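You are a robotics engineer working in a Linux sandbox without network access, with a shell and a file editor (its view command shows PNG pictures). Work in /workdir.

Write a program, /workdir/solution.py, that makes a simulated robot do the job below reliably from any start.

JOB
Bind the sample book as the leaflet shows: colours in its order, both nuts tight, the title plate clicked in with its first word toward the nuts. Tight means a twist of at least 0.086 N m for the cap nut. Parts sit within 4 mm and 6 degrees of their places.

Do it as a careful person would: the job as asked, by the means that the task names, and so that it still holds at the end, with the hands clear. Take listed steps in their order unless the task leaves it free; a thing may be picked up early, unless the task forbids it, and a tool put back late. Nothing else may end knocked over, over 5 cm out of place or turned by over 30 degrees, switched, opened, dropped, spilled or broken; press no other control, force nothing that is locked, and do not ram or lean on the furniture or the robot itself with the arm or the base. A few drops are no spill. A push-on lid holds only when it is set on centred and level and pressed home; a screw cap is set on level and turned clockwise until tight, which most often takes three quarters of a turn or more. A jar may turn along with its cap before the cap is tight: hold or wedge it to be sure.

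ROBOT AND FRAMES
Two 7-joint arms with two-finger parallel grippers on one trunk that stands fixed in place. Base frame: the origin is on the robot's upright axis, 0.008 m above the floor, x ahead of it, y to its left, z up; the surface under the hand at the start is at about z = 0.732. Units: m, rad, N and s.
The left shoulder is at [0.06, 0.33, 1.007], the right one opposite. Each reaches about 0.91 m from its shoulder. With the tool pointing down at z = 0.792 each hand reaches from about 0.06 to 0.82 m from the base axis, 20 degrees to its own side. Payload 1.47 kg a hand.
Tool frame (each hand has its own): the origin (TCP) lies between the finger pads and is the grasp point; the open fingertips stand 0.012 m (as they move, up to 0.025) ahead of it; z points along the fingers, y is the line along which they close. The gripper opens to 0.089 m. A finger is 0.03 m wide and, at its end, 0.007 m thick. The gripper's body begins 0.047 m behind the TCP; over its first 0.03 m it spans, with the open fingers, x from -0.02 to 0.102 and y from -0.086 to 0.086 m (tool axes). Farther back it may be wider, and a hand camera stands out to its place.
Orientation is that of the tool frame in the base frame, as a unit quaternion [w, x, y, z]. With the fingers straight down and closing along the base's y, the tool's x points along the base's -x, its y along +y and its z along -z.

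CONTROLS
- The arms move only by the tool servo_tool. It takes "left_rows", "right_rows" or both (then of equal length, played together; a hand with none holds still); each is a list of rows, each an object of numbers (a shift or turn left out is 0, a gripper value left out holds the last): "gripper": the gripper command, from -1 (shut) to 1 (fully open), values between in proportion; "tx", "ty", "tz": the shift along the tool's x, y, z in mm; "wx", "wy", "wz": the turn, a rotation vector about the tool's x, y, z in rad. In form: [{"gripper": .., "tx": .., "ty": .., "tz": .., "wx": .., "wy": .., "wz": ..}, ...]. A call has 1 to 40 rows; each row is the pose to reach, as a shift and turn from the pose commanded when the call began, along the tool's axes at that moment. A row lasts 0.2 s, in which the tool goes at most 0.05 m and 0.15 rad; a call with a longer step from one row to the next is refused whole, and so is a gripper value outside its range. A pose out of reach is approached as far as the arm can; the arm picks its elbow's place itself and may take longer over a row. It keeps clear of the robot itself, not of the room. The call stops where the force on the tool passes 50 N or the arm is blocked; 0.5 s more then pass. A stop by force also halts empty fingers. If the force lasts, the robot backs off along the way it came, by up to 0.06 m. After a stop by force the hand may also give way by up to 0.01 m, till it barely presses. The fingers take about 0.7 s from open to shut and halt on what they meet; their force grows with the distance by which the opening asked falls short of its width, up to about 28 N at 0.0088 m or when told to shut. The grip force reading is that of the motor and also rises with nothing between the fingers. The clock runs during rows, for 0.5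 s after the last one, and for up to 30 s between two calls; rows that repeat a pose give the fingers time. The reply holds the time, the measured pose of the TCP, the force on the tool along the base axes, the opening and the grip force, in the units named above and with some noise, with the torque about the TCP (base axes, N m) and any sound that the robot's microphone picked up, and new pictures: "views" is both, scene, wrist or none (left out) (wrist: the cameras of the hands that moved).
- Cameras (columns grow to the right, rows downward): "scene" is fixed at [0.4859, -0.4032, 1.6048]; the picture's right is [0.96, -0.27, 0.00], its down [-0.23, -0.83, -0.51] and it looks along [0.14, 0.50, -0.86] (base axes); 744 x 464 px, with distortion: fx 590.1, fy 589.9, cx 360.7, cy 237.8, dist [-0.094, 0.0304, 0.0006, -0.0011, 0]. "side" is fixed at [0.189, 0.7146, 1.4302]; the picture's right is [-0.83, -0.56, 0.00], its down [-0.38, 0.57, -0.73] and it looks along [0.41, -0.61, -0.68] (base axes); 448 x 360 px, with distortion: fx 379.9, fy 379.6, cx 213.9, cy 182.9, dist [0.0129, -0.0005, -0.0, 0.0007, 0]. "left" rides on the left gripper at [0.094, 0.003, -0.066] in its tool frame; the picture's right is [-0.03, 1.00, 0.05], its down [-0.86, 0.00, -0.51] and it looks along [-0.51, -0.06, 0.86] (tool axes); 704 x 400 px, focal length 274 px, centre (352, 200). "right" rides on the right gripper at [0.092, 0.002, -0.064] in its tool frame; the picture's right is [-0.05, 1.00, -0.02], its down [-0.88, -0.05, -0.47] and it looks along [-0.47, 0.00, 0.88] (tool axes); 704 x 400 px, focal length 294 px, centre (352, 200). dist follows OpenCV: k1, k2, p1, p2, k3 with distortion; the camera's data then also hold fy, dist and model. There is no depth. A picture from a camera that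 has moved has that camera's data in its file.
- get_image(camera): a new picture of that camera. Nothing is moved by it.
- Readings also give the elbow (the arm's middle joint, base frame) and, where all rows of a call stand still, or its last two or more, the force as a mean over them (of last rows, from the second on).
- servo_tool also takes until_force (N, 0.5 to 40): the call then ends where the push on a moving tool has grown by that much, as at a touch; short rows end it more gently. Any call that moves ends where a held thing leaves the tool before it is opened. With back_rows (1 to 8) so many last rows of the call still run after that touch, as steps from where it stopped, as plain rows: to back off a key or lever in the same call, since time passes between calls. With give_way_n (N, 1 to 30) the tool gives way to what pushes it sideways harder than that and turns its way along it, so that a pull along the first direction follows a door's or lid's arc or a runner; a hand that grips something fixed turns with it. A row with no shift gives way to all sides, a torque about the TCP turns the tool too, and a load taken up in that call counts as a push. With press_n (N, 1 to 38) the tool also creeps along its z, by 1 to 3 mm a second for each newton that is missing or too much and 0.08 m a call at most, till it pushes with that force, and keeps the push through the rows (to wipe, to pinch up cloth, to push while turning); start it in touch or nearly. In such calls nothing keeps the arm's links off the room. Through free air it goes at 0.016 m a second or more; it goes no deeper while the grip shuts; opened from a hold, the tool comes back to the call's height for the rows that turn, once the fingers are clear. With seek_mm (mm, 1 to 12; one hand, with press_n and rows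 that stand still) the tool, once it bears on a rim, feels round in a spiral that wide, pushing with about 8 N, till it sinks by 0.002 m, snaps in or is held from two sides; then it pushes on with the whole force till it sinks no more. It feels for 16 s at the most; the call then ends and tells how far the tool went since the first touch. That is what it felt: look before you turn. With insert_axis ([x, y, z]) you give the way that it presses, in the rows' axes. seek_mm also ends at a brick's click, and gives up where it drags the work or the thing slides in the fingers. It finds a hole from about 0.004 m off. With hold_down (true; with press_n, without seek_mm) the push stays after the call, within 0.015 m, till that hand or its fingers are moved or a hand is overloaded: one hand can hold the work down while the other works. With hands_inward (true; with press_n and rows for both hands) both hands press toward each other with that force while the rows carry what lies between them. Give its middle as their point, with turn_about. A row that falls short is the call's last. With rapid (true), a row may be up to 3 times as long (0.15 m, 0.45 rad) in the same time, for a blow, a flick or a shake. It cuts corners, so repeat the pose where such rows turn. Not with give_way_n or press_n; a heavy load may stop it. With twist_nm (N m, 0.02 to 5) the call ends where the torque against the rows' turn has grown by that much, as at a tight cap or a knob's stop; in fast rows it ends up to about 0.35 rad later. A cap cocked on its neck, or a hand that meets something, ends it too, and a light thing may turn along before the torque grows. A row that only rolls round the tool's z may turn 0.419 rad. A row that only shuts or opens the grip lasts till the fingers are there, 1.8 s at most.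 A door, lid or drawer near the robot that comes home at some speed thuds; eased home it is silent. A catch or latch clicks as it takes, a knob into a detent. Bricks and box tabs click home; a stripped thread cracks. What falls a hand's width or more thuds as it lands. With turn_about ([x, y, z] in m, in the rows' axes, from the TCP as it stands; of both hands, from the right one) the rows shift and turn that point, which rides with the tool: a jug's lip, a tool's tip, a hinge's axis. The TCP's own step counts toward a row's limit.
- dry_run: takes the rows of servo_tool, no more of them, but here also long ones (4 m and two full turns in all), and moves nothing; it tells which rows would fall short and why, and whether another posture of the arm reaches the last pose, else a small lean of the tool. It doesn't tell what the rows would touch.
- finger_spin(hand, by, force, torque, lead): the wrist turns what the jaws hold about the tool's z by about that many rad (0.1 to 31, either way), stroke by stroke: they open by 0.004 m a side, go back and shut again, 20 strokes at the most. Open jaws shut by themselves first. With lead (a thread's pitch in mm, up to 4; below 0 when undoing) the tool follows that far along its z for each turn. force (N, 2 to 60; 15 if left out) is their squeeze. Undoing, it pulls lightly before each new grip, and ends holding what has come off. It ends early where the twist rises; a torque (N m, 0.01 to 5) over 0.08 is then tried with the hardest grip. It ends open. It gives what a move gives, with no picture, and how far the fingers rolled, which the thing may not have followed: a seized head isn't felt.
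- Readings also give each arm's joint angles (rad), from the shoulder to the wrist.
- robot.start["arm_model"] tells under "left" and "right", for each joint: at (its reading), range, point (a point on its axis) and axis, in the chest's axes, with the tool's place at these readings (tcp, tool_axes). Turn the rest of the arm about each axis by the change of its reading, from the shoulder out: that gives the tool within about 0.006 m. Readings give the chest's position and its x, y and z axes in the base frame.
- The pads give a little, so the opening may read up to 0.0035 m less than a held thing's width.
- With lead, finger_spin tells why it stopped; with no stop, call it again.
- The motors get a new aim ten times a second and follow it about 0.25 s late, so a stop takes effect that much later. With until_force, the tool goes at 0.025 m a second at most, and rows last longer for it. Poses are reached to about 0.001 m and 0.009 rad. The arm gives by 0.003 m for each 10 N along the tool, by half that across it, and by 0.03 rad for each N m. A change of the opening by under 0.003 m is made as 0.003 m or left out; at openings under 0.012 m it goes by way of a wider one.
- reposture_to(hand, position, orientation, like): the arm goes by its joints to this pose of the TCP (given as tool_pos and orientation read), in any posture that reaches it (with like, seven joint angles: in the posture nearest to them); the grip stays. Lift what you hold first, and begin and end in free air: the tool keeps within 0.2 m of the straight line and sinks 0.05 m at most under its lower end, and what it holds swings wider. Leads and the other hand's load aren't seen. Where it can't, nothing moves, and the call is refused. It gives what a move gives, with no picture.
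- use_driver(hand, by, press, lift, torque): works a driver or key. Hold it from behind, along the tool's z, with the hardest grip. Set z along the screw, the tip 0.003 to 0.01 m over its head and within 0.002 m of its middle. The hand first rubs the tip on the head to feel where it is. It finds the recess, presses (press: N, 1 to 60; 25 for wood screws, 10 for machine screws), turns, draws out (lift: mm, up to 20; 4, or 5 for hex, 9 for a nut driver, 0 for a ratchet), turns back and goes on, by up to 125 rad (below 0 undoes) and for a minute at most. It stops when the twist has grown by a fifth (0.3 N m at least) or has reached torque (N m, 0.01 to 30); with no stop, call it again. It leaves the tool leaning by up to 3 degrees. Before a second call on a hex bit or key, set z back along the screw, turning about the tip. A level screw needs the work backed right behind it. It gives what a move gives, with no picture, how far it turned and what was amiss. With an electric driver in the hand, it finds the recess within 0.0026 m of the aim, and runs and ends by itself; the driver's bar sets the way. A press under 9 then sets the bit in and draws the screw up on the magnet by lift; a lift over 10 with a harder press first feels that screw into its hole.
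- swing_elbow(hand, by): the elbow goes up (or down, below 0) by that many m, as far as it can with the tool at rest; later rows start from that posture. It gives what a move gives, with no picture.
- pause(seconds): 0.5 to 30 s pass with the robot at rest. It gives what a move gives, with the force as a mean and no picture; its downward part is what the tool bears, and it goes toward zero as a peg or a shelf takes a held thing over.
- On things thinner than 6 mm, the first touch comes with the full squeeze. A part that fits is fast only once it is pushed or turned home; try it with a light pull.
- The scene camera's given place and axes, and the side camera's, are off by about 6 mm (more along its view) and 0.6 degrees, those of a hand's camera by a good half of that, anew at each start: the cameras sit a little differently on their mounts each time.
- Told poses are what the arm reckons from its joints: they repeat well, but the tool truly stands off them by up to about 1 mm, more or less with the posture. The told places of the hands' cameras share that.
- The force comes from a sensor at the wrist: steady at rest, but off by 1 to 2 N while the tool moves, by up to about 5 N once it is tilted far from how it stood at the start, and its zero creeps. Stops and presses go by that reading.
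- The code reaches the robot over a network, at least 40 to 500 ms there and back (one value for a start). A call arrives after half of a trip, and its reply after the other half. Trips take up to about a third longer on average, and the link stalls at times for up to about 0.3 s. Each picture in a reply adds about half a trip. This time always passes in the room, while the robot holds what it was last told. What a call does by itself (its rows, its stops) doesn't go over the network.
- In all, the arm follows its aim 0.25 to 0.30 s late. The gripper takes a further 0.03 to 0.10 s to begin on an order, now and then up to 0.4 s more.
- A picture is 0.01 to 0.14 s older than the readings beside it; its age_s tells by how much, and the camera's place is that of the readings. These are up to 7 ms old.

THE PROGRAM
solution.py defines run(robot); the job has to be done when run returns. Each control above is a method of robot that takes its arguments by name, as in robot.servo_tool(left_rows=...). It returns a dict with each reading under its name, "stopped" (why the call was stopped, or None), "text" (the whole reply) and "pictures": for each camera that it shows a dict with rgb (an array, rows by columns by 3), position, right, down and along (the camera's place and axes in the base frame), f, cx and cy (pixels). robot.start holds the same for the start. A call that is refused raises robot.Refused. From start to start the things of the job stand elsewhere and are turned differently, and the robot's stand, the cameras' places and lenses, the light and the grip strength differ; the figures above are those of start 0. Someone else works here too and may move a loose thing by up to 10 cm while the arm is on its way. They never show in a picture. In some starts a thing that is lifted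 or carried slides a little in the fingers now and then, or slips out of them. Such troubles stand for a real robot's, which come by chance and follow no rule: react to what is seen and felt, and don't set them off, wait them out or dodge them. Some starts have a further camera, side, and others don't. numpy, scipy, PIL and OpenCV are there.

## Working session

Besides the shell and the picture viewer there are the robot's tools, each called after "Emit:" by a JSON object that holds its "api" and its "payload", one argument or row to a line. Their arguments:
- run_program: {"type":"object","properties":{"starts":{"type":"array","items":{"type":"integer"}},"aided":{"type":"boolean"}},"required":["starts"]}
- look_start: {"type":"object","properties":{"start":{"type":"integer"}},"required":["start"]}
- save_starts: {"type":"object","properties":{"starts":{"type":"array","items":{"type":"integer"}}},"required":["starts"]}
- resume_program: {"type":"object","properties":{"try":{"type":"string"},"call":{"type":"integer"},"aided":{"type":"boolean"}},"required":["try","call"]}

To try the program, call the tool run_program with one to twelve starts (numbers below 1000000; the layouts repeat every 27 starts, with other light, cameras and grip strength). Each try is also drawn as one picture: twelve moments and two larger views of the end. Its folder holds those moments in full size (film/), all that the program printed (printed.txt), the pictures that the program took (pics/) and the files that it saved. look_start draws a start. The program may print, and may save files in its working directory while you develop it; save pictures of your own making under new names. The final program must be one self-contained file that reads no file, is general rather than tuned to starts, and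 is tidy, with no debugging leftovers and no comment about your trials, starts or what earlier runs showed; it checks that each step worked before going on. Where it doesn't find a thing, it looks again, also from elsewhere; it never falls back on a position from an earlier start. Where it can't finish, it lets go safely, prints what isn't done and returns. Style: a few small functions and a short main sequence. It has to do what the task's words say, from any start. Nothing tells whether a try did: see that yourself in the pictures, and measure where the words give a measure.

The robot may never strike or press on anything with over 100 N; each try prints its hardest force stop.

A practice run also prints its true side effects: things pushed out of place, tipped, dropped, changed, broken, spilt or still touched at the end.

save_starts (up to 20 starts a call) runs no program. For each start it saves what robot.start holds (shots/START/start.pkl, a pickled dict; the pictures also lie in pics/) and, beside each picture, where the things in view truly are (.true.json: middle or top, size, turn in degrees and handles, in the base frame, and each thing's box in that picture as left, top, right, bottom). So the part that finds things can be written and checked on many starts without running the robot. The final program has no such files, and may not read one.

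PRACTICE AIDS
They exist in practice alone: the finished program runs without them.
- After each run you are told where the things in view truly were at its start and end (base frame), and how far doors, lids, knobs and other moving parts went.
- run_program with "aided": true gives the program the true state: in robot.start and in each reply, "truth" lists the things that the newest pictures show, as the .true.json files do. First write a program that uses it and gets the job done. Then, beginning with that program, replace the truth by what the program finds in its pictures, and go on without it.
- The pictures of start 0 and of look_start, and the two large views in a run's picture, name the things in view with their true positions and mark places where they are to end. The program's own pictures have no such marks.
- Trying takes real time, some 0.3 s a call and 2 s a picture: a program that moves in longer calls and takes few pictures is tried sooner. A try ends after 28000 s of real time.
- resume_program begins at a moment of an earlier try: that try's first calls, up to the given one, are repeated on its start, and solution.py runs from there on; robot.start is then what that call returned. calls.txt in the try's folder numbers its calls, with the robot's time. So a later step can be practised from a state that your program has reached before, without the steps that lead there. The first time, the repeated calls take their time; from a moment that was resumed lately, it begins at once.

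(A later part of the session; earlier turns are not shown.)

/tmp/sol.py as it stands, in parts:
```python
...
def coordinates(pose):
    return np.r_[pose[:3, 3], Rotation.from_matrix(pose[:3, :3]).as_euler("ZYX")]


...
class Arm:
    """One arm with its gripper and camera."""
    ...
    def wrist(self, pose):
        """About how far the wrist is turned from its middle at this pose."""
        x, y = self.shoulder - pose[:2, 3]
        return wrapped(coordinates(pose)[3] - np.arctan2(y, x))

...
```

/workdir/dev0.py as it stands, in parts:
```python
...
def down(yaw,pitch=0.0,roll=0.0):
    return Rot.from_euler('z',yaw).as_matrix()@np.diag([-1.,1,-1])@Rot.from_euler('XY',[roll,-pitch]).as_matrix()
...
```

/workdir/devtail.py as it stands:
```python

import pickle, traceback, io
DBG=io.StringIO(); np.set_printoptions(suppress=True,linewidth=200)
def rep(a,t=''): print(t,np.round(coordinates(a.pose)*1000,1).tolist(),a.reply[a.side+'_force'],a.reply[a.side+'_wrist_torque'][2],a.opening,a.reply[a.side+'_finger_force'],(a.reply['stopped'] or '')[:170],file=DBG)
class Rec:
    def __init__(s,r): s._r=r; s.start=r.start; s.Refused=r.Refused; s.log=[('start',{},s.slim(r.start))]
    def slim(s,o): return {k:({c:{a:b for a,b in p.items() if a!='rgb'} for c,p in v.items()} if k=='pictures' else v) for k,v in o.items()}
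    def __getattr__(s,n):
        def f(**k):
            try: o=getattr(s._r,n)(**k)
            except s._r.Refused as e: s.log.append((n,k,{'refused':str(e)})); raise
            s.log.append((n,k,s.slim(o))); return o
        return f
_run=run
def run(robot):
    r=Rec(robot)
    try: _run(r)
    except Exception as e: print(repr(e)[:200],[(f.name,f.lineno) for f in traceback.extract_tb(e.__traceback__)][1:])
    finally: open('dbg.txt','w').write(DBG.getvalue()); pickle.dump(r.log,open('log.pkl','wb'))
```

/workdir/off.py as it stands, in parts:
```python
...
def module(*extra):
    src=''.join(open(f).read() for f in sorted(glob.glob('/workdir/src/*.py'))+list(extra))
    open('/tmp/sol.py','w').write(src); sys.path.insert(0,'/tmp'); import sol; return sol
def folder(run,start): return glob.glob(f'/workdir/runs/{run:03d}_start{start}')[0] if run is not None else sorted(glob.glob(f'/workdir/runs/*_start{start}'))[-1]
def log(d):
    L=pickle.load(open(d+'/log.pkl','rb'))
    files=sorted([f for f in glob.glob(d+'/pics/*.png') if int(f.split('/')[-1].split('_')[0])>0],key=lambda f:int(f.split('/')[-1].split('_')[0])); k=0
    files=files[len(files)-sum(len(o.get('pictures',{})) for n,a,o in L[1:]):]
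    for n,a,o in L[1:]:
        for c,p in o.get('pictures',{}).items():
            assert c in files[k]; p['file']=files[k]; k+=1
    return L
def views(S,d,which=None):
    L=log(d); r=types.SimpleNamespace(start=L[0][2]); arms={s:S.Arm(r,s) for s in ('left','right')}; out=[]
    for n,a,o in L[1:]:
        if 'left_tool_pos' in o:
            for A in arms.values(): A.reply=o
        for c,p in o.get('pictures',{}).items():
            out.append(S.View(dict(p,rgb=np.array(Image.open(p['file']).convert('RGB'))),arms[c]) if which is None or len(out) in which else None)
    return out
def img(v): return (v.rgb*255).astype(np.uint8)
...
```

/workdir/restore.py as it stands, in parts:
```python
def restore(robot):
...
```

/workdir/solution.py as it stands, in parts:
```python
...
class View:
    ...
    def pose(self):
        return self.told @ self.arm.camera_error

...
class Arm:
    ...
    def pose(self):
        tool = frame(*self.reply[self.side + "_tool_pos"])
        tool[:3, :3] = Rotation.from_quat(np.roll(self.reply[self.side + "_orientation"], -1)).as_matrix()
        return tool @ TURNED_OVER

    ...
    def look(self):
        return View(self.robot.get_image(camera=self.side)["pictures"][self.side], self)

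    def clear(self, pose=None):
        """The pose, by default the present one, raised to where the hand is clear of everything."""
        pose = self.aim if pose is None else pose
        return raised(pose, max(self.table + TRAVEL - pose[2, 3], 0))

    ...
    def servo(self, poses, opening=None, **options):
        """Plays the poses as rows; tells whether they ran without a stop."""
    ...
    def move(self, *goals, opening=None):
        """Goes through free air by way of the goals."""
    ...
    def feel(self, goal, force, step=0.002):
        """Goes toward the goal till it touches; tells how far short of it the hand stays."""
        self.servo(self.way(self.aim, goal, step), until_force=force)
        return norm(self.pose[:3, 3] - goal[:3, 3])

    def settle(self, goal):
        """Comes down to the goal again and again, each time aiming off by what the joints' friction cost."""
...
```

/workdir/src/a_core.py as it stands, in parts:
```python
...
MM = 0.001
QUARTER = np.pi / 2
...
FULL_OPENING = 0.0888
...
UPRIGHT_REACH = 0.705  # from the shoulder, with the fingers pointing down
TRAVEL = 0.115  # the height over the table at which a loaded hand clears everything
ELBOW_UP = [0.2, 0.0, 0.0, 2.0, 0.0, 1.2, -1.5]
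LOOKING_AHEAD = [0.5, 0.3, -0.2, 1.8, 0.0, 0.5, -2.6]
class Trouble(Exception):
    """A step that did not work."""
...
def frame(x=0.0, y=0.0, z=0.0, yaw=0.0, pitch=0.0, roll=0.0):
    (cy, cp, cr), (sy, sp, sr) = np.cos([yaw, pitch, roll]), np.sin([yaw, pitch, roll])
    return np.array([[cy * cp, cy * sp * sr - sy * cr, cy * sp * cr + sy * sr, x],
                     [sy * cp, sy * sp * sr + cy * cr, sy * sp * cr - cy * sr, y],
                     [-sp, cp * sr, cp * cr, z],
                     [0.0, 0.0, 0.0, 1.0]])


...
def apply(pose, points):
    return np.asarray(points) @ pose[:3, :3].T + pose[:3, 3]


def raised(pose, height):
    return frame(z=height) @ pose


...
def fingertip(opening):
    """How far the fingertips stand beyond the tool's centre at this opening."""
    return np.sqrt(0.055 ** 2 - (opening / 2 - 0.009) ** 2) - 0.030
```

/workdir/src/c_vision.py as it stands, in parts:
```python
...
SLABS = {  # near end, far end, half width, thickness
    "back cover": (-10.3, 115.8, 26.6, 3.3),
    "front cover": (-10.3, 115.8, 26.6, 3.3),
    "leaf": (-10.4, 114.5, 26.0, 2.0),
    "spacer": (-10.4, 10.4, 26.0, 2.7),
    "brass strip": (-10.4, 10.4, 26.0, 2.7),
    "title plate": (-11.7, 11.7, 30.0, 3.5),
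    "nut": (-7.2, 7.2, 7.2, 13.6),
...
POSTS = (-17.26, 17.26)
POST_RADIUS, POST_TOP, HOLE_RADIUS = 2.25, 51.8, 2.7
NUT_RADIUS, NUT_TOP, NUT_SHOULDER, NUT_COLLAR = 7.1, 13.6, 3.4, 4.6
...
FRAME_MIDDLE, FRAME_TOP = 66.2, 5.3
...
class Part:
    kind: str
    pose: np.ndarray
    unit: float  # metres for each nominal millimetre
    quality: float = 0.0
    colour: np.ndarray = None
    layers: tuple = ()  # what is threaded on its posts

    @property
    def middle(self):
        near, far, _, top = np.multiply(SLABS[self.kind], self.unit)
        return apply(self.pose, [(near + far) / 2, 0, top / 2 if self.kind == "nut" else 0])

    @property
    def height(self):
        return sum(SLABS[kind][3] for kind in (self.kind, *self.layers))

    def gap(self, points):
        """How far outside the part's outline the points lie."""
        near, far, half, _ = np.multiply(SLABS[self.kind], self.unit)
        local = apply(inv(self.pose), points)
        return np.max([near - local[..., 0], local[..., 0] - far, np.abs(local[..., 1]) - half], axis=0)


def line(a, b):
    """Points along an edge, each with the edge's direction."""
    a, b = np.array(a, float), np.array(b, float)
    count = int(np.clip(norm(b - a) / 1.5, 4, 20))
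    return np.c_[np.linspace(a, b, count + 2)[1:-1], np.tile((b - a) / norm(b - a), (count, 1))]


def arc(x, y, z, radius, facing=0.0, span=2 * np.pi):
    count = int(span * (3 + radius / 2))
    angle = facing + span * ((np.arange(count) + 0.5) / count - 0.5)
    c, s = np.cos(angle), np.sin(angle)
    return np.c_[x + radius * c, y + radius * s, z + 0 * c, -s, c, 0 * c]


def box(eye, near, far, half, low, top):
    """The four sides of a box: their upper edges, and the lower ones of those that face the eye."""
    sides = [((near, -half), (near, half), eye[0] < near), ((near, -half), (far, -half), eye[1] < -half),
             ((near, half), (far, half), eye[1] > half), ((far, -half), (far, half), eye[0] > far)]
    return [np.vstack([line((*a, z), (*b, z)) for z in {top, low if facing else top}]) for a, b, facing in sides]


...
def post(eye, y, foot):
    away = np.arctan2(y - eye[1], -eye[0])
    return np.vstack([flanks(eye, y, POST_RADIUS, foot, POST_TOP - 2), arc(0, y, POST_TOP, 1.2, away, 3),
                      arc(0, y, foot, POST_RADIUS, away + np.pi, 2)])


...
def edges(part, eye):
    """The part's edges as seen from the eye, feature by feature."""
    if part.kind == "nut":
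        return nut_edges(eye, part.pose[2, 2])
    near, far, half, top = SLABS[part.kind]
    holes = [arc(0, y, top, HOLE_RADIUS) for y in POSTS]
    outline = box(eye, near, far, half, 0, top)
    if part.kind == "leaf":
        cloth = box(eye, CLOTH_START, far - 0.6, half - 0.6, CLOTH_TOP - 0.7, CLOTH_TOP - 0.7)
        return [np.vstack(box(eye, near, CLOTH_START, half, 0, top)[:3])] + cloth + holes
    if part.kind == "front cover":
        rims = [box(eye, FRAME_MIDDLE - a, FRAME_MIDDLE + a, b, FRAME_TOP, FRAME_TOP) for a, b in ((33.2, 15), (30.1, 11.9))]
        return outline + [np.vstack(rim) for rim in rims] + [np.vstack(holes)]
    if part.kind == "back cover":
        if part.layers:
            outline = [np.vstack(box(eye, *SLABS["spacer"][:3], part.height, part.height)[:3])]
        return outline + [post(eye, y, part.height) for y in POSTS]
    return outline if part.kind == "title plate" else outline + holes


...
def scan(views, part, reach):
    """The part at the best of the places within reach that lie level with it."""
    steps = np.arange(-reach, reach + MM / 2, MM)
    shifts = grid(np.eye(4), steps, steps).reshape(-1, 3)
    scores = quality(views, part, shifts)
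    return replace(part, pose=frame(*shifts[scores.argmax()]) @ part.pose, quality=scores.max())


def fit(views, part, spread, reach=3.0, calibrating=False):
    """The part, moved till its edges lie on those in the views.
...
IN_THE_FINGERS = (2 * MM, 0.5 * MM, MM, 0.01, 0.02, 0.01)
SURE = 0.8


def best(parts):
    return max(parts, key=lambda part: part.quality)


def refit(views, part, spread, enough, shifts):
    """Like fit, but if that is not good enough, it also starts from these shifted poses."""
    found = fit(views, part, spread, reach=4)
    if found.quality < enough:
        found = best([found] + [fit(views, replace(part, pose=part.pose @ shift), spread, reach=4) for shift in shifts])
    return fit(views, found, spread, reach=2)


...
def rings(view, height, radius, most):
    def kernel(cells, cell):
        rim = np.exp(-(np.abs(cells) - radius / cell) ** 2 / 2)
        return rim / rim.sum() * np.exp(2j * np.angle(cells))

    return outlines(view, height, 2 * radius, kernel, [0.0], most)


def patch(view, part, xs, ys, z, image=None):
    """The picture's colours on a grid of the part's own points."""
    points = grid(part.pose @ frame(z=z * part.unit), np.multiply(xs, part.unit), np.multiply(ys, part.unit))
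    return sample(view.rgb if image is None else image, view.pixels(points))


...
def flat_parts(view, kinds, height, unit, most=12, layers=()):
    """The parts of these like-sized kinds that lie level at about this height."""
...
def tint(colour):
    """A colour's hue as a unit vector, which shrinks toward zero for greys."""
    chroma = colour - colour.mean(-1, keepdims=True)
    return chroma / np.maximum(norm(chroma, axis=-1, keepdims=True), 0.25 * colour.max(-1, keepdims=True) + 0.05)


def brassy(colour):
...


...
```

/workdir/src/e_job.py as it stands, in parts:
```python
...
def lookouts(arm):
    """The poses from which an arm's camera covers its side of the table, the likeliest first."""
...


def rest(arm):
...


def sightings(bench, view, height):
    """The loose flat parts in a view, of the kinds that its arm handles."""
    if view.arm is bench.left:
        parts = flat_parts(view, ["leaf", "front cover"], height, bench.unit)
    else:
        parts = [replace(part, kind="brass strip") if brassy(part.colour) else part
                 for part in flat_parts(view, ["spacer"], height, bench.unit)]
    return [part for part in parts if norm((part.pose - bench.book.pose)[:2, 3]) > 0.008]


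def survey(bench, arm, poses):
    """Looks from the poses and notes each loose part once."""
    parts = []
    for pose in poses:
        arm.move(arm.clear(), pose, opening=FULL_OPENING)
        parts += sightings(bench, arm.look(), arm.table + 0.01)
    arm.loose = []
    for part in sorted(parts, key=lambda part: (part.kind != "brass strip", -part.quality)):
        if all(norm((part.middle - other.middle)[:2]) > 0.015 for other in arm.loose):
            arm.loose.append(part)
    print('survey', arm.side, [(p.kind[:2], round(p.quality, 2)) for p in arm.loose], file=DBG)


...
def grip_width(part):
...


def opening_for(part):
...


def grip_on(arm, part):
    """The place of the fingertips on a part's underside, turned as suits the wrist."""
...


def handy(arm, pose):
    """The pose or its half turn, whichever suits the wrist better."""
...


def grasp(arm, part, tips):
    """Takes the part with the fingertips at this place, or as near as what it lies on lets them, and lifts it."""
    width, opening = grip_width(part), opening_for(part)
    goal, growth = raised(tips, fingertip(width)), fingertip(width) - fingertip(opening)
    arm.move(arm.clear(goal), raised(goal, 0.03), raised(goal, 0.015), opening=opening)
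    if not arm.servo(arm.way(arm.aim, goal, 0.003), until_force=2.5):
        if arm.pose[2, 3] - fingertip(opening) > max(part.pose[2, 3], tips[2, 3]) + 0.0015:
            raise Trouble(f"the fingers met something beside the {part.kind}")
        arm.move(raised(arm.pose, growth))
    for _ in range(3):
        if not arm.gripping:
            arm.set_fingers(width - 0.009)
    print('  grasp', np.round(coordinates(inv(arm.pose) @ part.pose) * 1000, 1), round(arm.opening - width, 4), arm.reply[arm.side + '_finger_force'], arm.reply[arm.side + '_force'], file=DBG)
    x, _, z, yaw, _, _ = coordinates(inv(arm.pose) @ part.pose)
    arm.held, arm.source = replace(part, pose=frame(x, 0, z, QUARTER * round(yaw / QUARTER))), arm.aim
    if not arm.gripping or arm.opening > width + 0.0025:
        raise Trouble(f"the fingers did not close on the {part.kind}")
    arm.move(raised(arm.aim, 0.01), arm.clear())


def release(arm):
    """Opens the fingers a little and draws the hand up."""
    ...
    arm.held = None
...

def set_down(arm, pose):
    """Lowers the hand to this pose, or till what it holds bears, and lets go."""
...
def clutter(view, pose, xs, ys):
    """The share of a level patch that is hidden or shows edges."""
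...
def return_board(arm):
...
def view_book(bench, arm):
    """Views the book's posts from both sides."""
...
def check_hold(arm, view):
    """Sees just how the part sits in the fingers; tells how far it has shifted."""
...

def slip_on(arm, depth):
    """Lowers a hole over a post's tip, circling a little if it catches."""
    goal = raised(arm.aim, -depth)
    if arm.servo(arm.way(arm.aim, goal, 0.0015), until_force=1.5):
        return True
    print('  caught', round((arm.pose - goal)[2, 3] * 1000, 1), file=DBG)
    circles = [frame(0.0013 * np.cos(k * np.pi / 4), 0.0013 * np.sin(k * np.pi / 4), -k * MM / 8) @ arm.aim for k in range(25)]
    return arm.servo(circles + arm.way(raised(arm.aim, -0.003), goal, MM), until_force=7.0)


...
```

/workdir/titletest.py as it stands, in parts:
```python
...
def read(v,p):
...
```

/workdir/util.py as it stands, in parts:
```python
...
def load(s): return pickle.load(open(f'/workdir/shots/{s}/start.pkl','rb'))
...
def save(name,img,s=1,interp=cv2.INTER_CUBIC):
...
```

View /workdir/v/a.png

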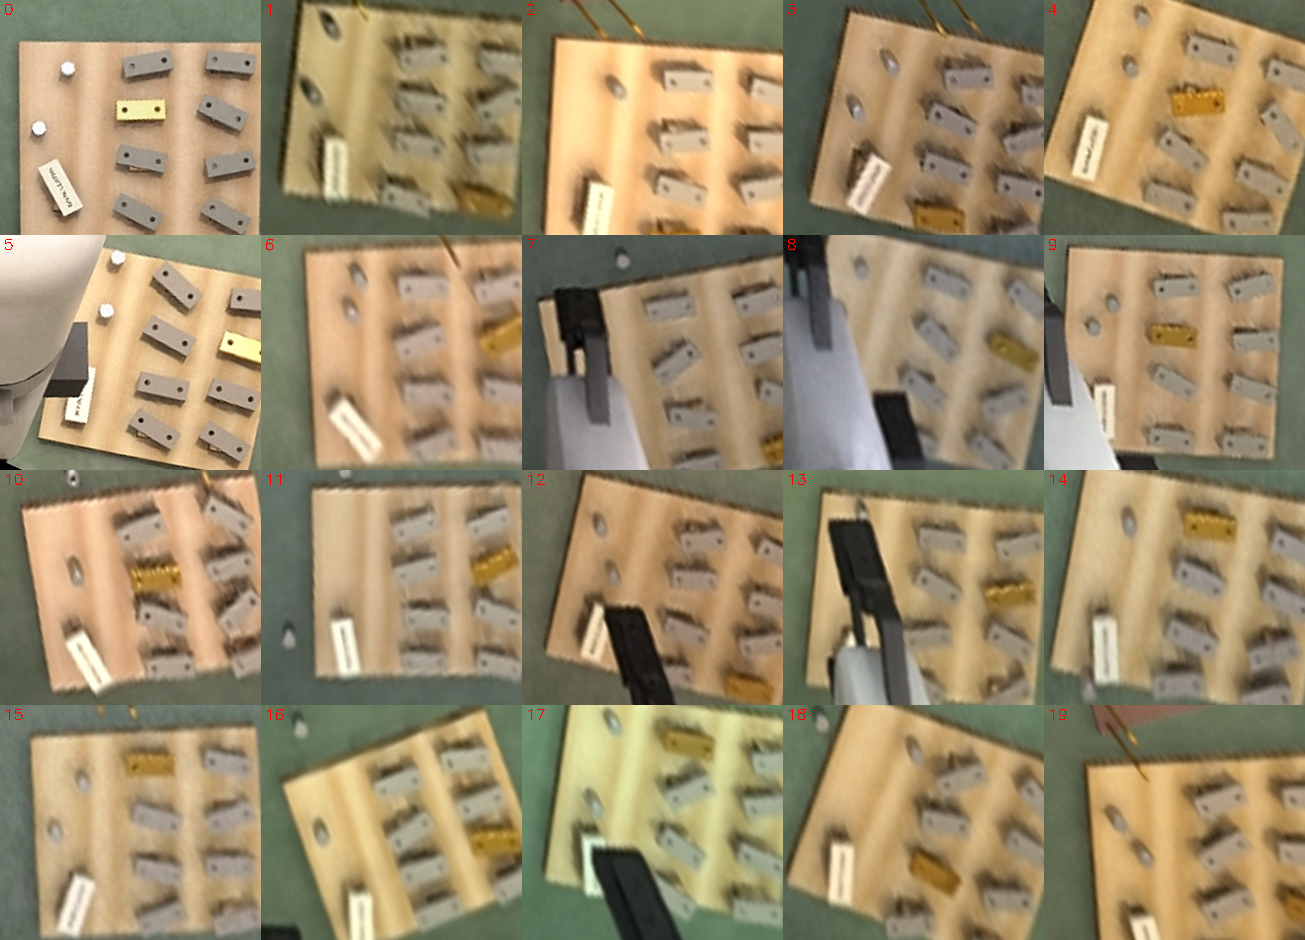

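```bash
cd /workdir && python - <<'E'
from off import *
from util import load
np.set_printoptions(suppress=True,linewidth=200,precision=2)
st=load(1); print([j['range'] for j in st['arm_model']['right']['joints']] if 'joints' in st['arm_model']['right'] else st['arm_model']['right'])
S=module()
for d in ('runs/019_start1','runs/020_start1','runs/023_start1'):
    L=log(d); r=types.SimpleNamespace(start=L[0][2]); A=S.Arm(r,'right'); seen=set()
    for n,a,o in L[1:]:
        if 'right_tool_pos' in o:
            A.reply=o; c=S.coordinates(A.pose); k=(round(c[0],1),round(c[1],1),round(c[3]*2))
            if k not in seen: seen.add(k); print(c[:4],round(A.wrist(A.pose),2),o['right_joint angles'][6], round(A.wrist(A.pose)+o['right_joint angles'][6],2), round(A.wrist(A.pose)-o['right_joint angles'][6],2))
E
cat reach.py | head -40
```

```text
{'at': [0.92956, -0.61174, -0.53198, 2.25235, -0.29758, 1.4392, -2.62148], 'range': [[-3.05433, 3.05433], [-2.02458, 2.05949], [-3.05433, 3.05433], [-0.05236, 3.15905], [-3.05433, 3.05433], [-1.65806, 3.10669], [-3.05433, 3.05433]], 'point': [[0.06, -0.33, 0.0], [0.06, -0.33, 0.0], [-0.0407, -0.4648, 0.2399], [0.0028, -0.4511, 0.2658], [0.3171, -0.2971, 0.2943], [0.3171, -0.2971, 0.2943], [0.383, -0.2592, 0.1973]], 'axis': [[0.0, 0.0, 1.0], [-0.8013, 0.5982, 0.0], [-0.3436, -0.4602, 0.8186], [-0.4422, 0.8483, 0.2913], [0.8599, 0.4933, -0.1313], [-0.4975, 0.8674, 0.0007], [-0.0005, 0.0005, -1.0]], 'slides': [False, False, False, False, False, False, False], 'tcp': [0.3829, -0.2591, 0.0475], 'tool_axes': [[-1.0, -0.0007, 0.0005], [-0.0007, 1.0, 0.0005], [-0.0005, 0.0005, -1.0]]}
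[ 0.58 -0.3   0.97 -1.57] 1.51 -1.508 0.0 3.02
[ 0.39  0.03  0.84 -0.91] 1.4 -1.299 0.1 2.7
[ 0.33  0.09  0.86 -2.31] -0.16 0.232 0.07 -0.39
[ 0.39  0.03  0.93 -2.31] 0.0 0.024 0.03 -0.02
[0.39 0.03 0.84 2.57] -1.4 1.421 0.02 -2.82
[ 0.39  0.05  0.85 -1.57] 0.73 -0.637 0.09 1.36
[ 0.6  -0.18  0.92 -1.57] 1.3 -1.276 0.03 2.58
[ 0.6  -0.09  0.92 -1.57] 1.15 -1.112 0.04 2.27
[ 0.6   0.    0.92 -1.57] 1.02 -0.967 0.06 1.99
[ 0.74 -0.13  0.86 -1.57] 1.29 -1.251 0.03 2.54
[ 0.55 -0.3   0.92 -1.57] 1.51 -1.501 0.01 3.01
[ 0.6  -0.2   0.86 -1.87] 1.04 -0.997 0.04 2.04
[ 0.46 -0.06  0.86 -1.57] 0.98 -0.915 0.06 1.89
[ 0.31 -0.06  0.86 -1.57] 0.75 -0.829 -0.08 1.58
[ 0.62 -0.15  0.86 -1.75] 1.07 -1.031 0.04 2.1
[ 0.7  -0.16  0.86 -1.48] 1.39 -1.365 0.03 2.76
[ 0.7  -0.11  0.86 -1.14] 1.67 -1.635 0.04 3.31
[ 0.68 -0.21  0.86 -1.76] 1.19 -1.225 -0.04 2.41
[ 0.66 -0.13  0.86 -1.57] 1.25 -1.262 -0.02 2.51
[ 0.55 -0.3   0.92 -1.57] 1.51 -1.517 -0.01 3.02
[ 0.6  -0.18  0.92 -1.58] 1.3 -1.29 0.01 2.59
[ 0.6  -0.09  0.92 -1.57] 1.15 -1.126 0.03 2.28
[ 0.6  -0.    0.92 -1.57] 1.02 -0.981 0.04 2.0
[ 0.47 -0.05  0.86 -1.55] 1.0 -0.969 0.03 1.97
[ 0.32 -0.06  0.86 -1.55] 0.78 -0.827 -0.04 1.61
[ 0.41 -0.01  0.83 -1.05] 1.36 -1.299 0.06 2.66
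[ 0.41 -0.01  0.82 -1.85] 0.56 -0.515 0.04 1.07
[ 0.41 -0.01  0.82 -2.65] -0.24 0.264 0.02 -0.51
[ 0.41 -0.01  0.82  2.83] -1.05 1.038 -0.01 -2.08
[ 0.41 -0.01  0.82  2.03] -1.85 1.817 -0.03 -3.66
[ 0.41 -0.01  0.82  1.23] -2.65 2.592 -0.05 -5.24
[ 0.41 -0.01  0.82  1.23] -2.64 2.587 -0.05 -5.23
[ 0.41 -0.02  0.82 -2.21] 0.2 -0.117 0.08 0.32
[ 0.41 -0.01  0.81  2.5 ] -1.37 1.424 0.05 -2.8
[ 0.41 -0.01  0.81 -1.1 ] 1.31 -1.168 0.14 2.48
[ 0.41 -0.01  0.81 -1.4 ] 1.01 -0.881 0.13 1.89
[ 0.41 -0.02  0.81 -2.3 ] 0.11 -0.017 0.1 0.13
[ 0.41 -0.02  0.81 -2.9 ] -0.49 0.56 0.07 -1.05
[ 0.41 -0.02  0.81  3.09] -0.79 0.845 0.06 -1.63
[ 0.41 -0.02  0.81  2.18] -1.69 1.719 0.03 -3.41
[ 0.41 -0.02  0.81  1.58] -2.29 2.295 0.0 -4.59
from util import *
from scipy.spatial.transform import Rotation as Rot
def need(p,z,sh):
    # least shoulder-wrist distance for TCP p and tool axis z
    c=p-z*0.247-sh; a=c@z; r=np.linalg.norm(c-a*z)
    return np.hypot(a,r-0.076)
for s in range(27):
    for t in truth(s):
        if t['name']=='back cover': continue
        sp=t['name']=='spacer'
        sh=np.array([0.06,-0.33 if sp else 0.33,1.007]); c=np.array(t['centre'])
        d=np.linalg.norm((c-sh)[:2])
        if d<0.712: continue
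        y=np.radians(t['yaw']+(90 if sp else 0)); u=np.array([np.cos(y),np.sin(y),0]); v=np.array([-u[1],u[0],0]); rad=(c-sh)*[1,1,0]/d
        if u@rad<0:u=-u
        if v@rad<0:v=-v
        best=None
        for roll in range(0,40):
            for pitch in range(0,41,5):
                z=np.cos(np.radians(pitch))*(np.array([0,0,-1])*np.cos(np.radians(roll))+v*np.sin(np.radians(roll)))+u*np.sin(np.radians(pitch))
                if need(c-u*(0 if sp else 0.03)-z*0.015,z,sh)<0.638: best=(roll,pitch);break
            if best:break
        if not sp or best[1]>10 or best[0]: print(s,t['name'][:6],c[:2],round(d,3),'phi',round(np.degrees(np.arcsin(u@rad))),best)
```

```bash
cd /workdir && python - <<'E'
from off import *
S=module(); V=views(S,folder(13,24))[-6:]
W=views(S,'runs/020_start1'); print(len(W))
save('a',tile([img(V[0]),img(V[4]),img(W[0]),img(W[-2])],2),0.9)
E
```

```text
11
```

View /workdir/v/a.png

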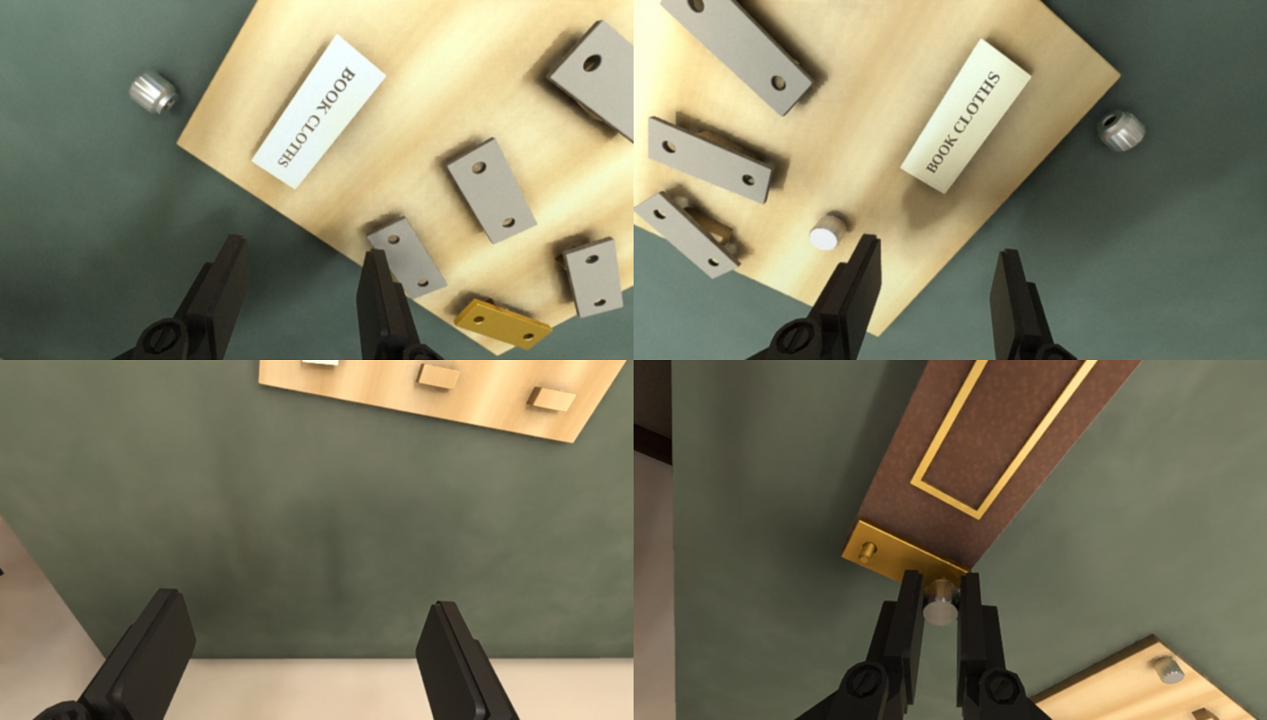

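```bash
cd /workdir && mkdir -p bak && cp -r src bak/src_a && cat > ed.py <<'E'
def sub(f,a,b):
    f='/workdir/src/'+f; s=open(f).read(); assert s.count(a)==1,(f,s.count(a),a[:60]); open(f,'w').write(s.replace(a,b))
def func(f,name,new):
    """replaces a top-level function"""
    import re
    f='/workdir/src/'+f; s=open(f).read(); m=re.search(r'^def '+name+r'\(.*?(?=^\S|\Z)',s,re.S|re.M); assert m,name
    tail=m.group(0)[len(m.group(0).rstrip()):]
    open(f,'w').write(s[:m.start()]+(new.strip()+tail if new.strip() else '')+s[m.end():])
E
python - <<'E'
from ed import *
sub('c_vision.py','"title plate": (-11.7, 11.7, 30.0, 3.5)','"title plate": (-30.0, 30.0, 11.7, 3.5)')
sub('c_vision.py','''    layers: tuple = ()  # what is threaded on its posts
''','''    layers: tuple = ()  # what is threaded on its posts
    nuts: int = 0  # how many of its posts are capped
''')
sub('c_vision.py','''        if part.layers:
            outline = [np.vstack(box(eye, *SLABS["spacer"][:3], part.height, part.height)[:3])]
        return outline + [post(eye, y, part.height) for y in POSTS]
''','''        if part.layers:
            outline = box(eye, *SLABS["spacer"][:3], part.height, part.height)[:3]
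        caps = [arc(0, y, part.height + NUT_TOP, NUT_RADIUS) for y in POSTS[:part.nuts]]
        return outline + caps + [post(eye, y, part.height) for y in POSTS[part.nuts:]]
''')
sub('c_vision.py','''SURE = 0.8
''','''SURE = 0.8
STANDING, ON_ITS_HEAD = [(0, 0)], [(0, np.pi)]
ON_ITS_SIDE = [(yaw, QUARTER) for yaw in np.radians(np.arange(0, 360, 10))]
''')
func('c_vision.py','nut_at','''
def nut_at(views, middles, unit, attitudes):
    """The nut near one of these points, in whichever of the attitudes suits the views best."""
    poses = [frame(*middle, *attitude) @ frame(z=-unit * NUT_TOP / 2) for middle in middles for attitude in attitudes]
    return best(scan(views, Part("nut", pose, unit), 0.006) for pose in poses)


def likely_nuts(view, height, unit):
    nuts = [nut_at([view], [ring[:3, 3]], unit, STANDING) for ring in rings(view, height + 0.002, 7.5 * unit, 10)]
    return [nut for nut in nuts if nut.quality > 0.6]


def title_plates(view, height, unit):
    """The plates in the view that bear the title, each turned so that it reads along its x."""
    title = cv2.putText(np.zeros((80, 560), np.uint8), "BOOK CLOTHS", (10, 60), cv2.FONT_HERSHEY_SIMPLEX, 2, 255, 8)
    x, y, columns, rows = cv2.boundingRect(title)
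    title = cv2.resize(np.float32(title[y:y + rows, x:x + columns]), (192, 18), interpolation=cv2.INTER_AREA)
    title = cv2.GaussianBlur(title, (0, 0), 2)

    def likeness(plate):
        ink = -patch(view, plate, np.arange(-26, 26.1, 0.25), np.arange(4, -4.1, -0.25), plate.height).mean(2)
        return cv2.matchTemplate(ink, title, cv2.TM_CCOEFF_NORMED).max()

    for plate in flat_parts(view, ["title plate"], height, unit):
        worse, better = sorted([plate, replace(plate, pose=plate.pose @ frame(yaw=np.pi))], key=likeness)
        if likeness(better) > max(0.3, likeness(worse) + 0.15):
            yield better
''')
func('e_job.py','sightings','''
def sightings(bench, view, kind, height):
    """The loose parts in a view that are of this kind or look much like it."""
    if kind in ("leaf", "front cover"):
        parts = flat_parts(view, ["leaf", "front cover"], height, bench.unit)
    elif kind in ("spacer", "brass strip"):
        parts = [replace(part, kind="brass strip") if brassy(part.colour) else part
                 for part in flat_parts(view, ["spacer"], height, bench.unit)]
    else:
        parts = (likely_nuts if kind == "nut" else title_plates)(view, height, bench.unit)
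    return [part for part in parts if bench.book.gap(part.middle) > 0]
''')
sub('e_job.py','def survey(bench, arm, poses):','def survey(bench, arm, kind, poses):')
sub('e_job.py','sightings(bench, arm.look(), arm.table + 0.01)','sightings(bench, arm.look(), kind, arm.table + 0.01)')
sub('e_job.py','''        survey(bench, arm, poses)
        if sorted''','''        survey(bench, arm, kinds[0], poses)
        if sorted''')
func('e_job.py','find','''
def inspect_flat(bench, arm, guess):
    """What lies where a flat part is thought to be."""
    arm.move(arm.clear(), arm.clear(grip_on(arm, guess)), opening=opening_for(guess) + 0.03 * (guess.kind == "title plate"))
    parts = sightings(bench, arm.look(), guess.kind, guess.pose[2, 3])
    return [part for part in parts if norm((part.middle - guess.middle)[:2]) < 0.03]


def inspect_nut(bench, arm, guess):
    """What stands or lies where a nut is thought to be."""
    above, views = frame(*guess.middle[:2], arm.table + 0.085, -QUARTER), []
    arm.move(arm.clear(), arm.clear(above @ frame(0.065)), opening=FULL_OPENING)
    for aside in (-0.03, 0.03):
        arm.move(above @ frame(0.065, aside))
        views.append(arm.look())
    middles = [(*guess.middle[:2], arm.table + height) for height in (0.007, 0.015)]
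    for attitudes, enough in ((ON_ITS_HEAD, 0.8), (STANDING, 0.9), (ON_ITS_SIDE, 0.6)):
        nut = nut_at(views, middles, bench.unit, attitudes)
        nut = best([nut, fit(views, nut, (MM, MM, MM, 0, 0, 0), reach=1.5)])
        print('  nut', len(attitudes), np.round(nut.middle - [0, 0, arm.table], 4), np.round(nut.pose[:3, 2], 2), round(nut.quality, 2), file=DBG)
        if nut.quality > enough:
            return [nut]
    return []


def find(bench, arm, kind, number=None):
    """Looks closely at a loose part: where it was last seen, and else all over the table."""
    def wanted(part):
        right_colour = part.kind != "leaf" or norm(tint(bench.cloths) - tint(part.colour), axis=1).argmin() == number
        return part.kind == kind and right_colour and norm(part.middle[:2] - arm.shoulder) < UPRIGHT_REACH + 0.02

    for poses in [None] + lookouts(arm):
        if poses:
            survey(bench, arm, kind, poses)
        for guess in filter(wanted, arm.loose):
            arm.loose = [part for part in arm.loose if part is not guess]
            for part in filter(wanted, (inspect_nut if kind == "nut" else inspect_flat)(bench, arm, guess)):
                print('found', kind, number, np.round(part.middle, 4), round(np.degrees(coordinates(part.pose)[3]), 1), round(part.quality, 2), file=DBG)
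                return part
    raise Trouble(f"no {kind} is to be seen")
''')
sub('e_job.py','goal, growth = raised(tips, fingertip(width)),','goal, growth = tips @ frame(z=fingertip(width)),')
sub('e_job.py','max(part.pose[2, 3], tips[2, 3]) + 0.0015','max(part.middle[2], tips[2, 3]) + 0.0015')
E
cat > src/f_nuts.py <<'E'


# ---------------------------------------------------------------- nuts

def nut_grip(arm, nut):
    """The middle of a nut, turned so that the fingers have room and can tip it toward standing."""
    arm.move(frame(*nut.middle[:2], arm.table + 0.085, -QUARTER) @ frame(0.08))
    view = arm.look()

    def cost(pose):
        crowding = max(clutter(view, pose, (-0.017, 0.017), ys) for ys in ((-0.021, -0.011), (0.011, 0.021)))
        return 3 * crowding + pose[:3, 0] @ nut.pose[:3, 2] + 0.01 * abs(arm.wrist(pose) - 1)

    poses = [frame(*nut.middle, yaw) for yaw in np.radians(np.arange(0, 360, 10))]
    print('  grip costs', np.round([cost(p) for p in poses[::3]], 2), file=DBG)
    return min((pose for pose in poses if abs(arm.wrist(pose)) < 2.6), key=cost)


def tip_over(arm, nut):
    """Takes a nut, and sets it down on bare table turned nearly a quarter about the fingers' closing line."""
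    grip = nut_grip(arm, nut)
    arm.move(arm.clear(), frame(0.42, -0.25, 0.92, -QUARTER))
    view = arm.look()
    spots = [frame(x, y, arm.table, -2.1) for x in (0.4, 0.45, 0.36) for y in (-0.16, -0.12, -0.2)]
    spot = min(spots, key=lambda pose: round(clutter(view, pose, (-0.03, 0.07), (-0.04, 0.04)), 2))
    tips = frame(-0.006, 0, -0.003)
    grasp(arm, nut, grip @ frame(pitch=-0.2) @ tips)
    set_down(arm, spot @ frame(z=0.008, pitch=1.08) @ tips @ frame(z=fingertip(grip_width(nut))))
    rest(arm)


def fetch_nut(bench, arm):
    """Takes a nut, open end down; one that lies otherwise is stood up first."""
    for _ in range(6):
        nut = find(bench, arm, "nut")
        if nut.pose[2, 2] > 0.7:
            nut.pose = raised(nut_grip(arm, nut), -nut.unit * NUT_TOP / 2)
            return grasp(arm, nut, raised(nut.pose, 0.003))
        tip_over(arm, nut)
        survey(bench, arm, "nut", [frame(0.42, -0.22, 0.92, -QUARTER)])
    raise Trouble("a nut will not stand")


def hold_book(bench):
    """Bears down on the book's free end with the left hand, which leans away from the posts."""
    arm, book = bench.left, bench.book
    spot = book.pose @ frame(106 * book.unit, 0, book.height * book.unit + 0.003, QUARTER, 0, 0.95) @ frame(z=fingertip(0.0))
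    arm.move(arm.clear(), arm.clear(spot), opening=0.0)
    arm.move(raised(spot, 0.02))
    if arm.feel(raised(spot, -0.01), 2.0) < 0.002:
        raise Trouble("the left hand did not come down on the book")
    arm.move(raised(arm.aim, -0.0025))
    rep(arm, 'hold')


def spin(arm, angle):
    """Turns the nut between the fingers on, by this angle at most; tells whether it is tight."""
    arm.reply = arm.robot.finger_spin(hand=arm.side, by=angle, lead=THREAD_PITCH, torque=TIGHT)
    arm.aim = arm.pose
    rep(arm, 'spin %s' % arm.reply['fingers rolled'])
    return "torque asked" in (arm.reply["stopped"] or "")


def screw_on(bench, arm):
    """Fetches a nut, starts it on the next post and runs it down."""
    fetch_nut(bench, arm)
    view_book(bench, arm)
    hold_book(bench)
    check_hold(arm, view_book(bench, arm))
    book = bench.book
    tip = frame(*apply(book.pose, np.multiply((0, POSTS[book.nuts], POST_TOP), book.unit)), -1.0)
    line_up(arm, raised(tip, 0.003))
    slip_on(arm, 0.005)
    arm.feel(raised(arm.aim, -0.005), 2.0)
    rep(arm, 'on')
    arm.servo([arm.aim @ frame(yaw=-0.2 * k) for k in range(1, 19)], press_n=3.0)
    arm.aim = arm.pose
    print('  sunk', (tip - arm.pose @ arm.held.pose)[:3, 3], file=DBG)
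    if not (arm.gripping and 0.002 < (tip - arm.pose @ arm.held.pose)[2, 3] < 0.0075):
        raise Trouble("the nut did not start on its post")
    arm.held = None
    if not any(spin(arm, 20.0) for _ in range(4)):
        raise Trouble("the nut does not draw tight")
    book.nuts += 1
    rest(arm)
    rest(bench.left)


def tighten(bench, arm):
    """Goes over both nuts again, since each eases as the other is drawn up."""
    hold_book(bench)
    for y in POSTS * 2:
        view_book(bench, arm)
        book = bench.book
        tips = frame(*apply(book.pose, np.multiply((0, y, book.height + 4), book.unit)), -1.0)
        grip = raised(tips, fingertip(0.015))
        arm.move(arm.clear(grip), opening=0.024)
        arm.settle(raised(grip, 0.012))
        arm.feel(raised(arm.aim, -0.012), 3.0, 0.003)
        if not spin(arm, 8.0):
            raise Trouble("a nut does not draw tight")
    rest(arm)
    rest(bench.left)


# ---------------------------------------------------------------- title plate

def title_seat(bench, arm):
    """Views the front cover from both sides; gives the title plate's place on it, and the views."""
    book, views = bench.book, []
    for aside in (0.075, -0.075):
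        arm.move(arm.clear(), arm.clear(book.pose @ frame(0.02, aside, 0, np.pi)))
        views.append(arm.look())
    height = book.height - SLABS["brass strip"][3] - SLABS["front cover"][3]
    cover = Part("front cover", raised(book.pose, height * book.unit), book.unit)
    shifts = [frame(x * MM, y * MM, pitch=-0.04) for x in (-4, 0, 4) for y in (-4, 0, 4)]
    cover = refit(views, cover, (3 * MM, 3 * MM, MM, 0.05, 0.05, 0.02), SURE, shifts)
    print('  cover', np.round(coordinates(inv(book.pose) @ cover.pose) * 1000, 1), round(cover.quality, 2), file=DBG)
    if cover.quality < 0.5:
        raise Trouble("the book is not where it was")
    return cover.pose @ frame(FRAME_MIDDLE * book.unit, 0, cover.height * book.unit), views


def click_in_title(bench, arm):
    """Lays the title plate in its frame, first word toward the nuts, and presses it home."""
    plate = find(bench, arm, "title plate")
    grasp(arm, plate, raised(grip_on(arm, plate), MM))
    seat, views = title_seat(bench, arm)
    check_hold(arm, views[-1])
    line_up(arm, seat @ frame(z=0.005))
    short = arm.feel(arm.aim @ frame(z=-0.007), 2.0, MM)
    rep(arm, 'laid %.4f' % short)
    release(arm)
    title_seat(bench, arm)
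    press = handy(arm, seat) @ frame(z=plate.height * plate.unit + fingertip(0.0))
    arm.move(arm.clear(press), opening=0.0)
    arm.move(raised(press, 0.01))
    for force in (3, 8, 8, 8, 8, 6):
        arm.feel(press @ frame(z=-0.02), force, MM)
        rep(arm, 'press %.4f' % (inv(press) @ arm.pose)[2, 3]); print(arm.reply['text'][-150:], list(arm.reply), file=DBG)
        if 'heard' in arm.reply['text']:
            break
    arm.move(arm.clear(), opening=FULL_OPENING)
    title_seat(bench, arm)
    rest(arm)
E
python - <<'E'
from ed import *
sub('a_core.py','ELBOW_UP =','THREAD_PITCH = 0.8  # mm\nTIGHT = 0.11  # N m, safely over the 0.086 asked for\nELBOW_UP =')
sub('e_job.py','''    for _ in range(3):
        arm.settle(raised(book.pose, POST_TOP * book.unit + 0.003) @ inv(arm.held.pose))
        if check_hold(arm, arm.look()) < 0.8 * MM:
            break
''','''    line_up(arm, raised(book.pose, POST_TOP * book.unit + 0.003))
''')
sub('e_job.py','def slip_on(','''def line_up(arm, pose):
    """Brings the part in the fingers to this pose, and again if it is then seen to have shifted."""
    for _ in range(3):
        arm.settle(pose @ inv(arm.held.pose))
        if check_hold(arm, arm.look()) < 0.8 * MM:
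            return


def slip_on(''')
E
cat > t2.py <<'E'

def run(robot):
    bench,left,right=restore(robot)
    def tr(t):
        r=robot.get_image(camera='scene'); print(t,[(x['name'][:7],x['centre'],x['yaw'],x['tilt'],x['foot_top_z']) for x in r['truth'] if x['name'][:4] in ('fron','back')],file=DBG)
    return_board(left); return_board(right); tr('start')
    screw_on(bench,right); tr('nut1')
    screw_on(bench,right); tr('nut2')
    tighten(bench,right); tr('tight')
    click_in_title(bench,right); tr('title')
E
cat src/*.py restore.py t2.py devtail.py > solution.py; python -c "import solution"
```

```text
(no output)
```

Emit:
{"api": "resume_program", "payload": {
  "try": "019_start1",
  "call": 433,
  "aided": true
}}

```text
start 1: the program ran to its end; ended at 1359 s after 156 calls; force stops 0; side effects: book title is still touched; picture: runs/024_start1/film.png
truly, at the start (base frame, m): back cover middle [0.58, 0.079, 0.767], turned 142.0 degrees; green sample leaf middle [0.684, 0.254, 0.761], turned 75.0 degrees; spacer middle [0.701, -0.055, 0.76], turned -81.0 degrees; red sample leaf middle [0.548, 0.443, 0.761], turned 61.0 degrees; spacer middle [0.699, -0.103, 0.76], turned -100.0 degrees; blue sample leaf middle [0.708, 0.418, 0.761], turned -93.0 degrees; spacer middle [0.696, -0.147, 0.76], turned -101.0 degrees; yellow sample leaf middle [0.603, 0.263, 0.761], turned -112.0 degrees; spacer middle [0.681, -0.202, 0.76], turned -107.0 degrees; purple sample leaf middle [0.625, 0.429, 0.761], turned 70.0 degrees; spacer middle [0.785, -0.061, 0.76], turned -96.0 degrees; orange sample leaf middle [0.781, 0.409, 0.761], turned -98.0 degrees; spacer middle [0.781, -0.106, 0.76], turned -65.0 degrees; black sample leaf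 middle [0.53, 0.273, 0.761], turned 62.0 degrees; spacer middle [0.771, -0.156, 0.76], turned 95.0 degrees; front cover middle [0.766, 0.248, 0.761], turned -106.0 degrees
truly, at the end (base frame, m): back cover middle [0.39, 0.037, 0.767], turned 87.0 degrees; green sample leaf middle [0.391, 0.036, 0.747], turned 87.0 degrees; spacer middle [0.388, -0.016, 0.762], turned -93.0 degrees; red sample leaf middle [0.39, 0.036, 0.752], turned 88.0 degrees; spacer middle [0.388, -0.016, 0.757], turned -93.0 degrees; blue sample leaf middle [0.391, 0.036, 0.757], turned 87.0 degrees; spacer middle [0.388, -0.017, 0.753], turned -92.0 degrees; yellow sample leaf middle [0.39, 0.036, 0.762], turned 87.0 degrees; purple sample leaf middle [0.391, 0.036, 0.767], turned 87.0 degrees; orange sample leaf middle [0.39, 0.036, 0.773], turned 87.0 degrees; spacer middle [0.388, -0.016, 0.771], turned -93.0 degrees; black sample leaf middle [0.391, 0.036, 0.778], turned 87.0 degrees; spacer middle [0.388, -0.017, 0.767], turned 87.0 degrees; front cover middle [0.391, 0.036, 0.784], turned 87.0 degrees; spine bar middle [0.388, -0.017, 0.783], turned -93.0 degrees; cap nut middle [0.405, -0.017, 0.792], turned 77.0 degrees
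Trouble('the book is not where it was') [('run', 1141), ('click_in_title', 1088), ('title_seat', 1080)]
```

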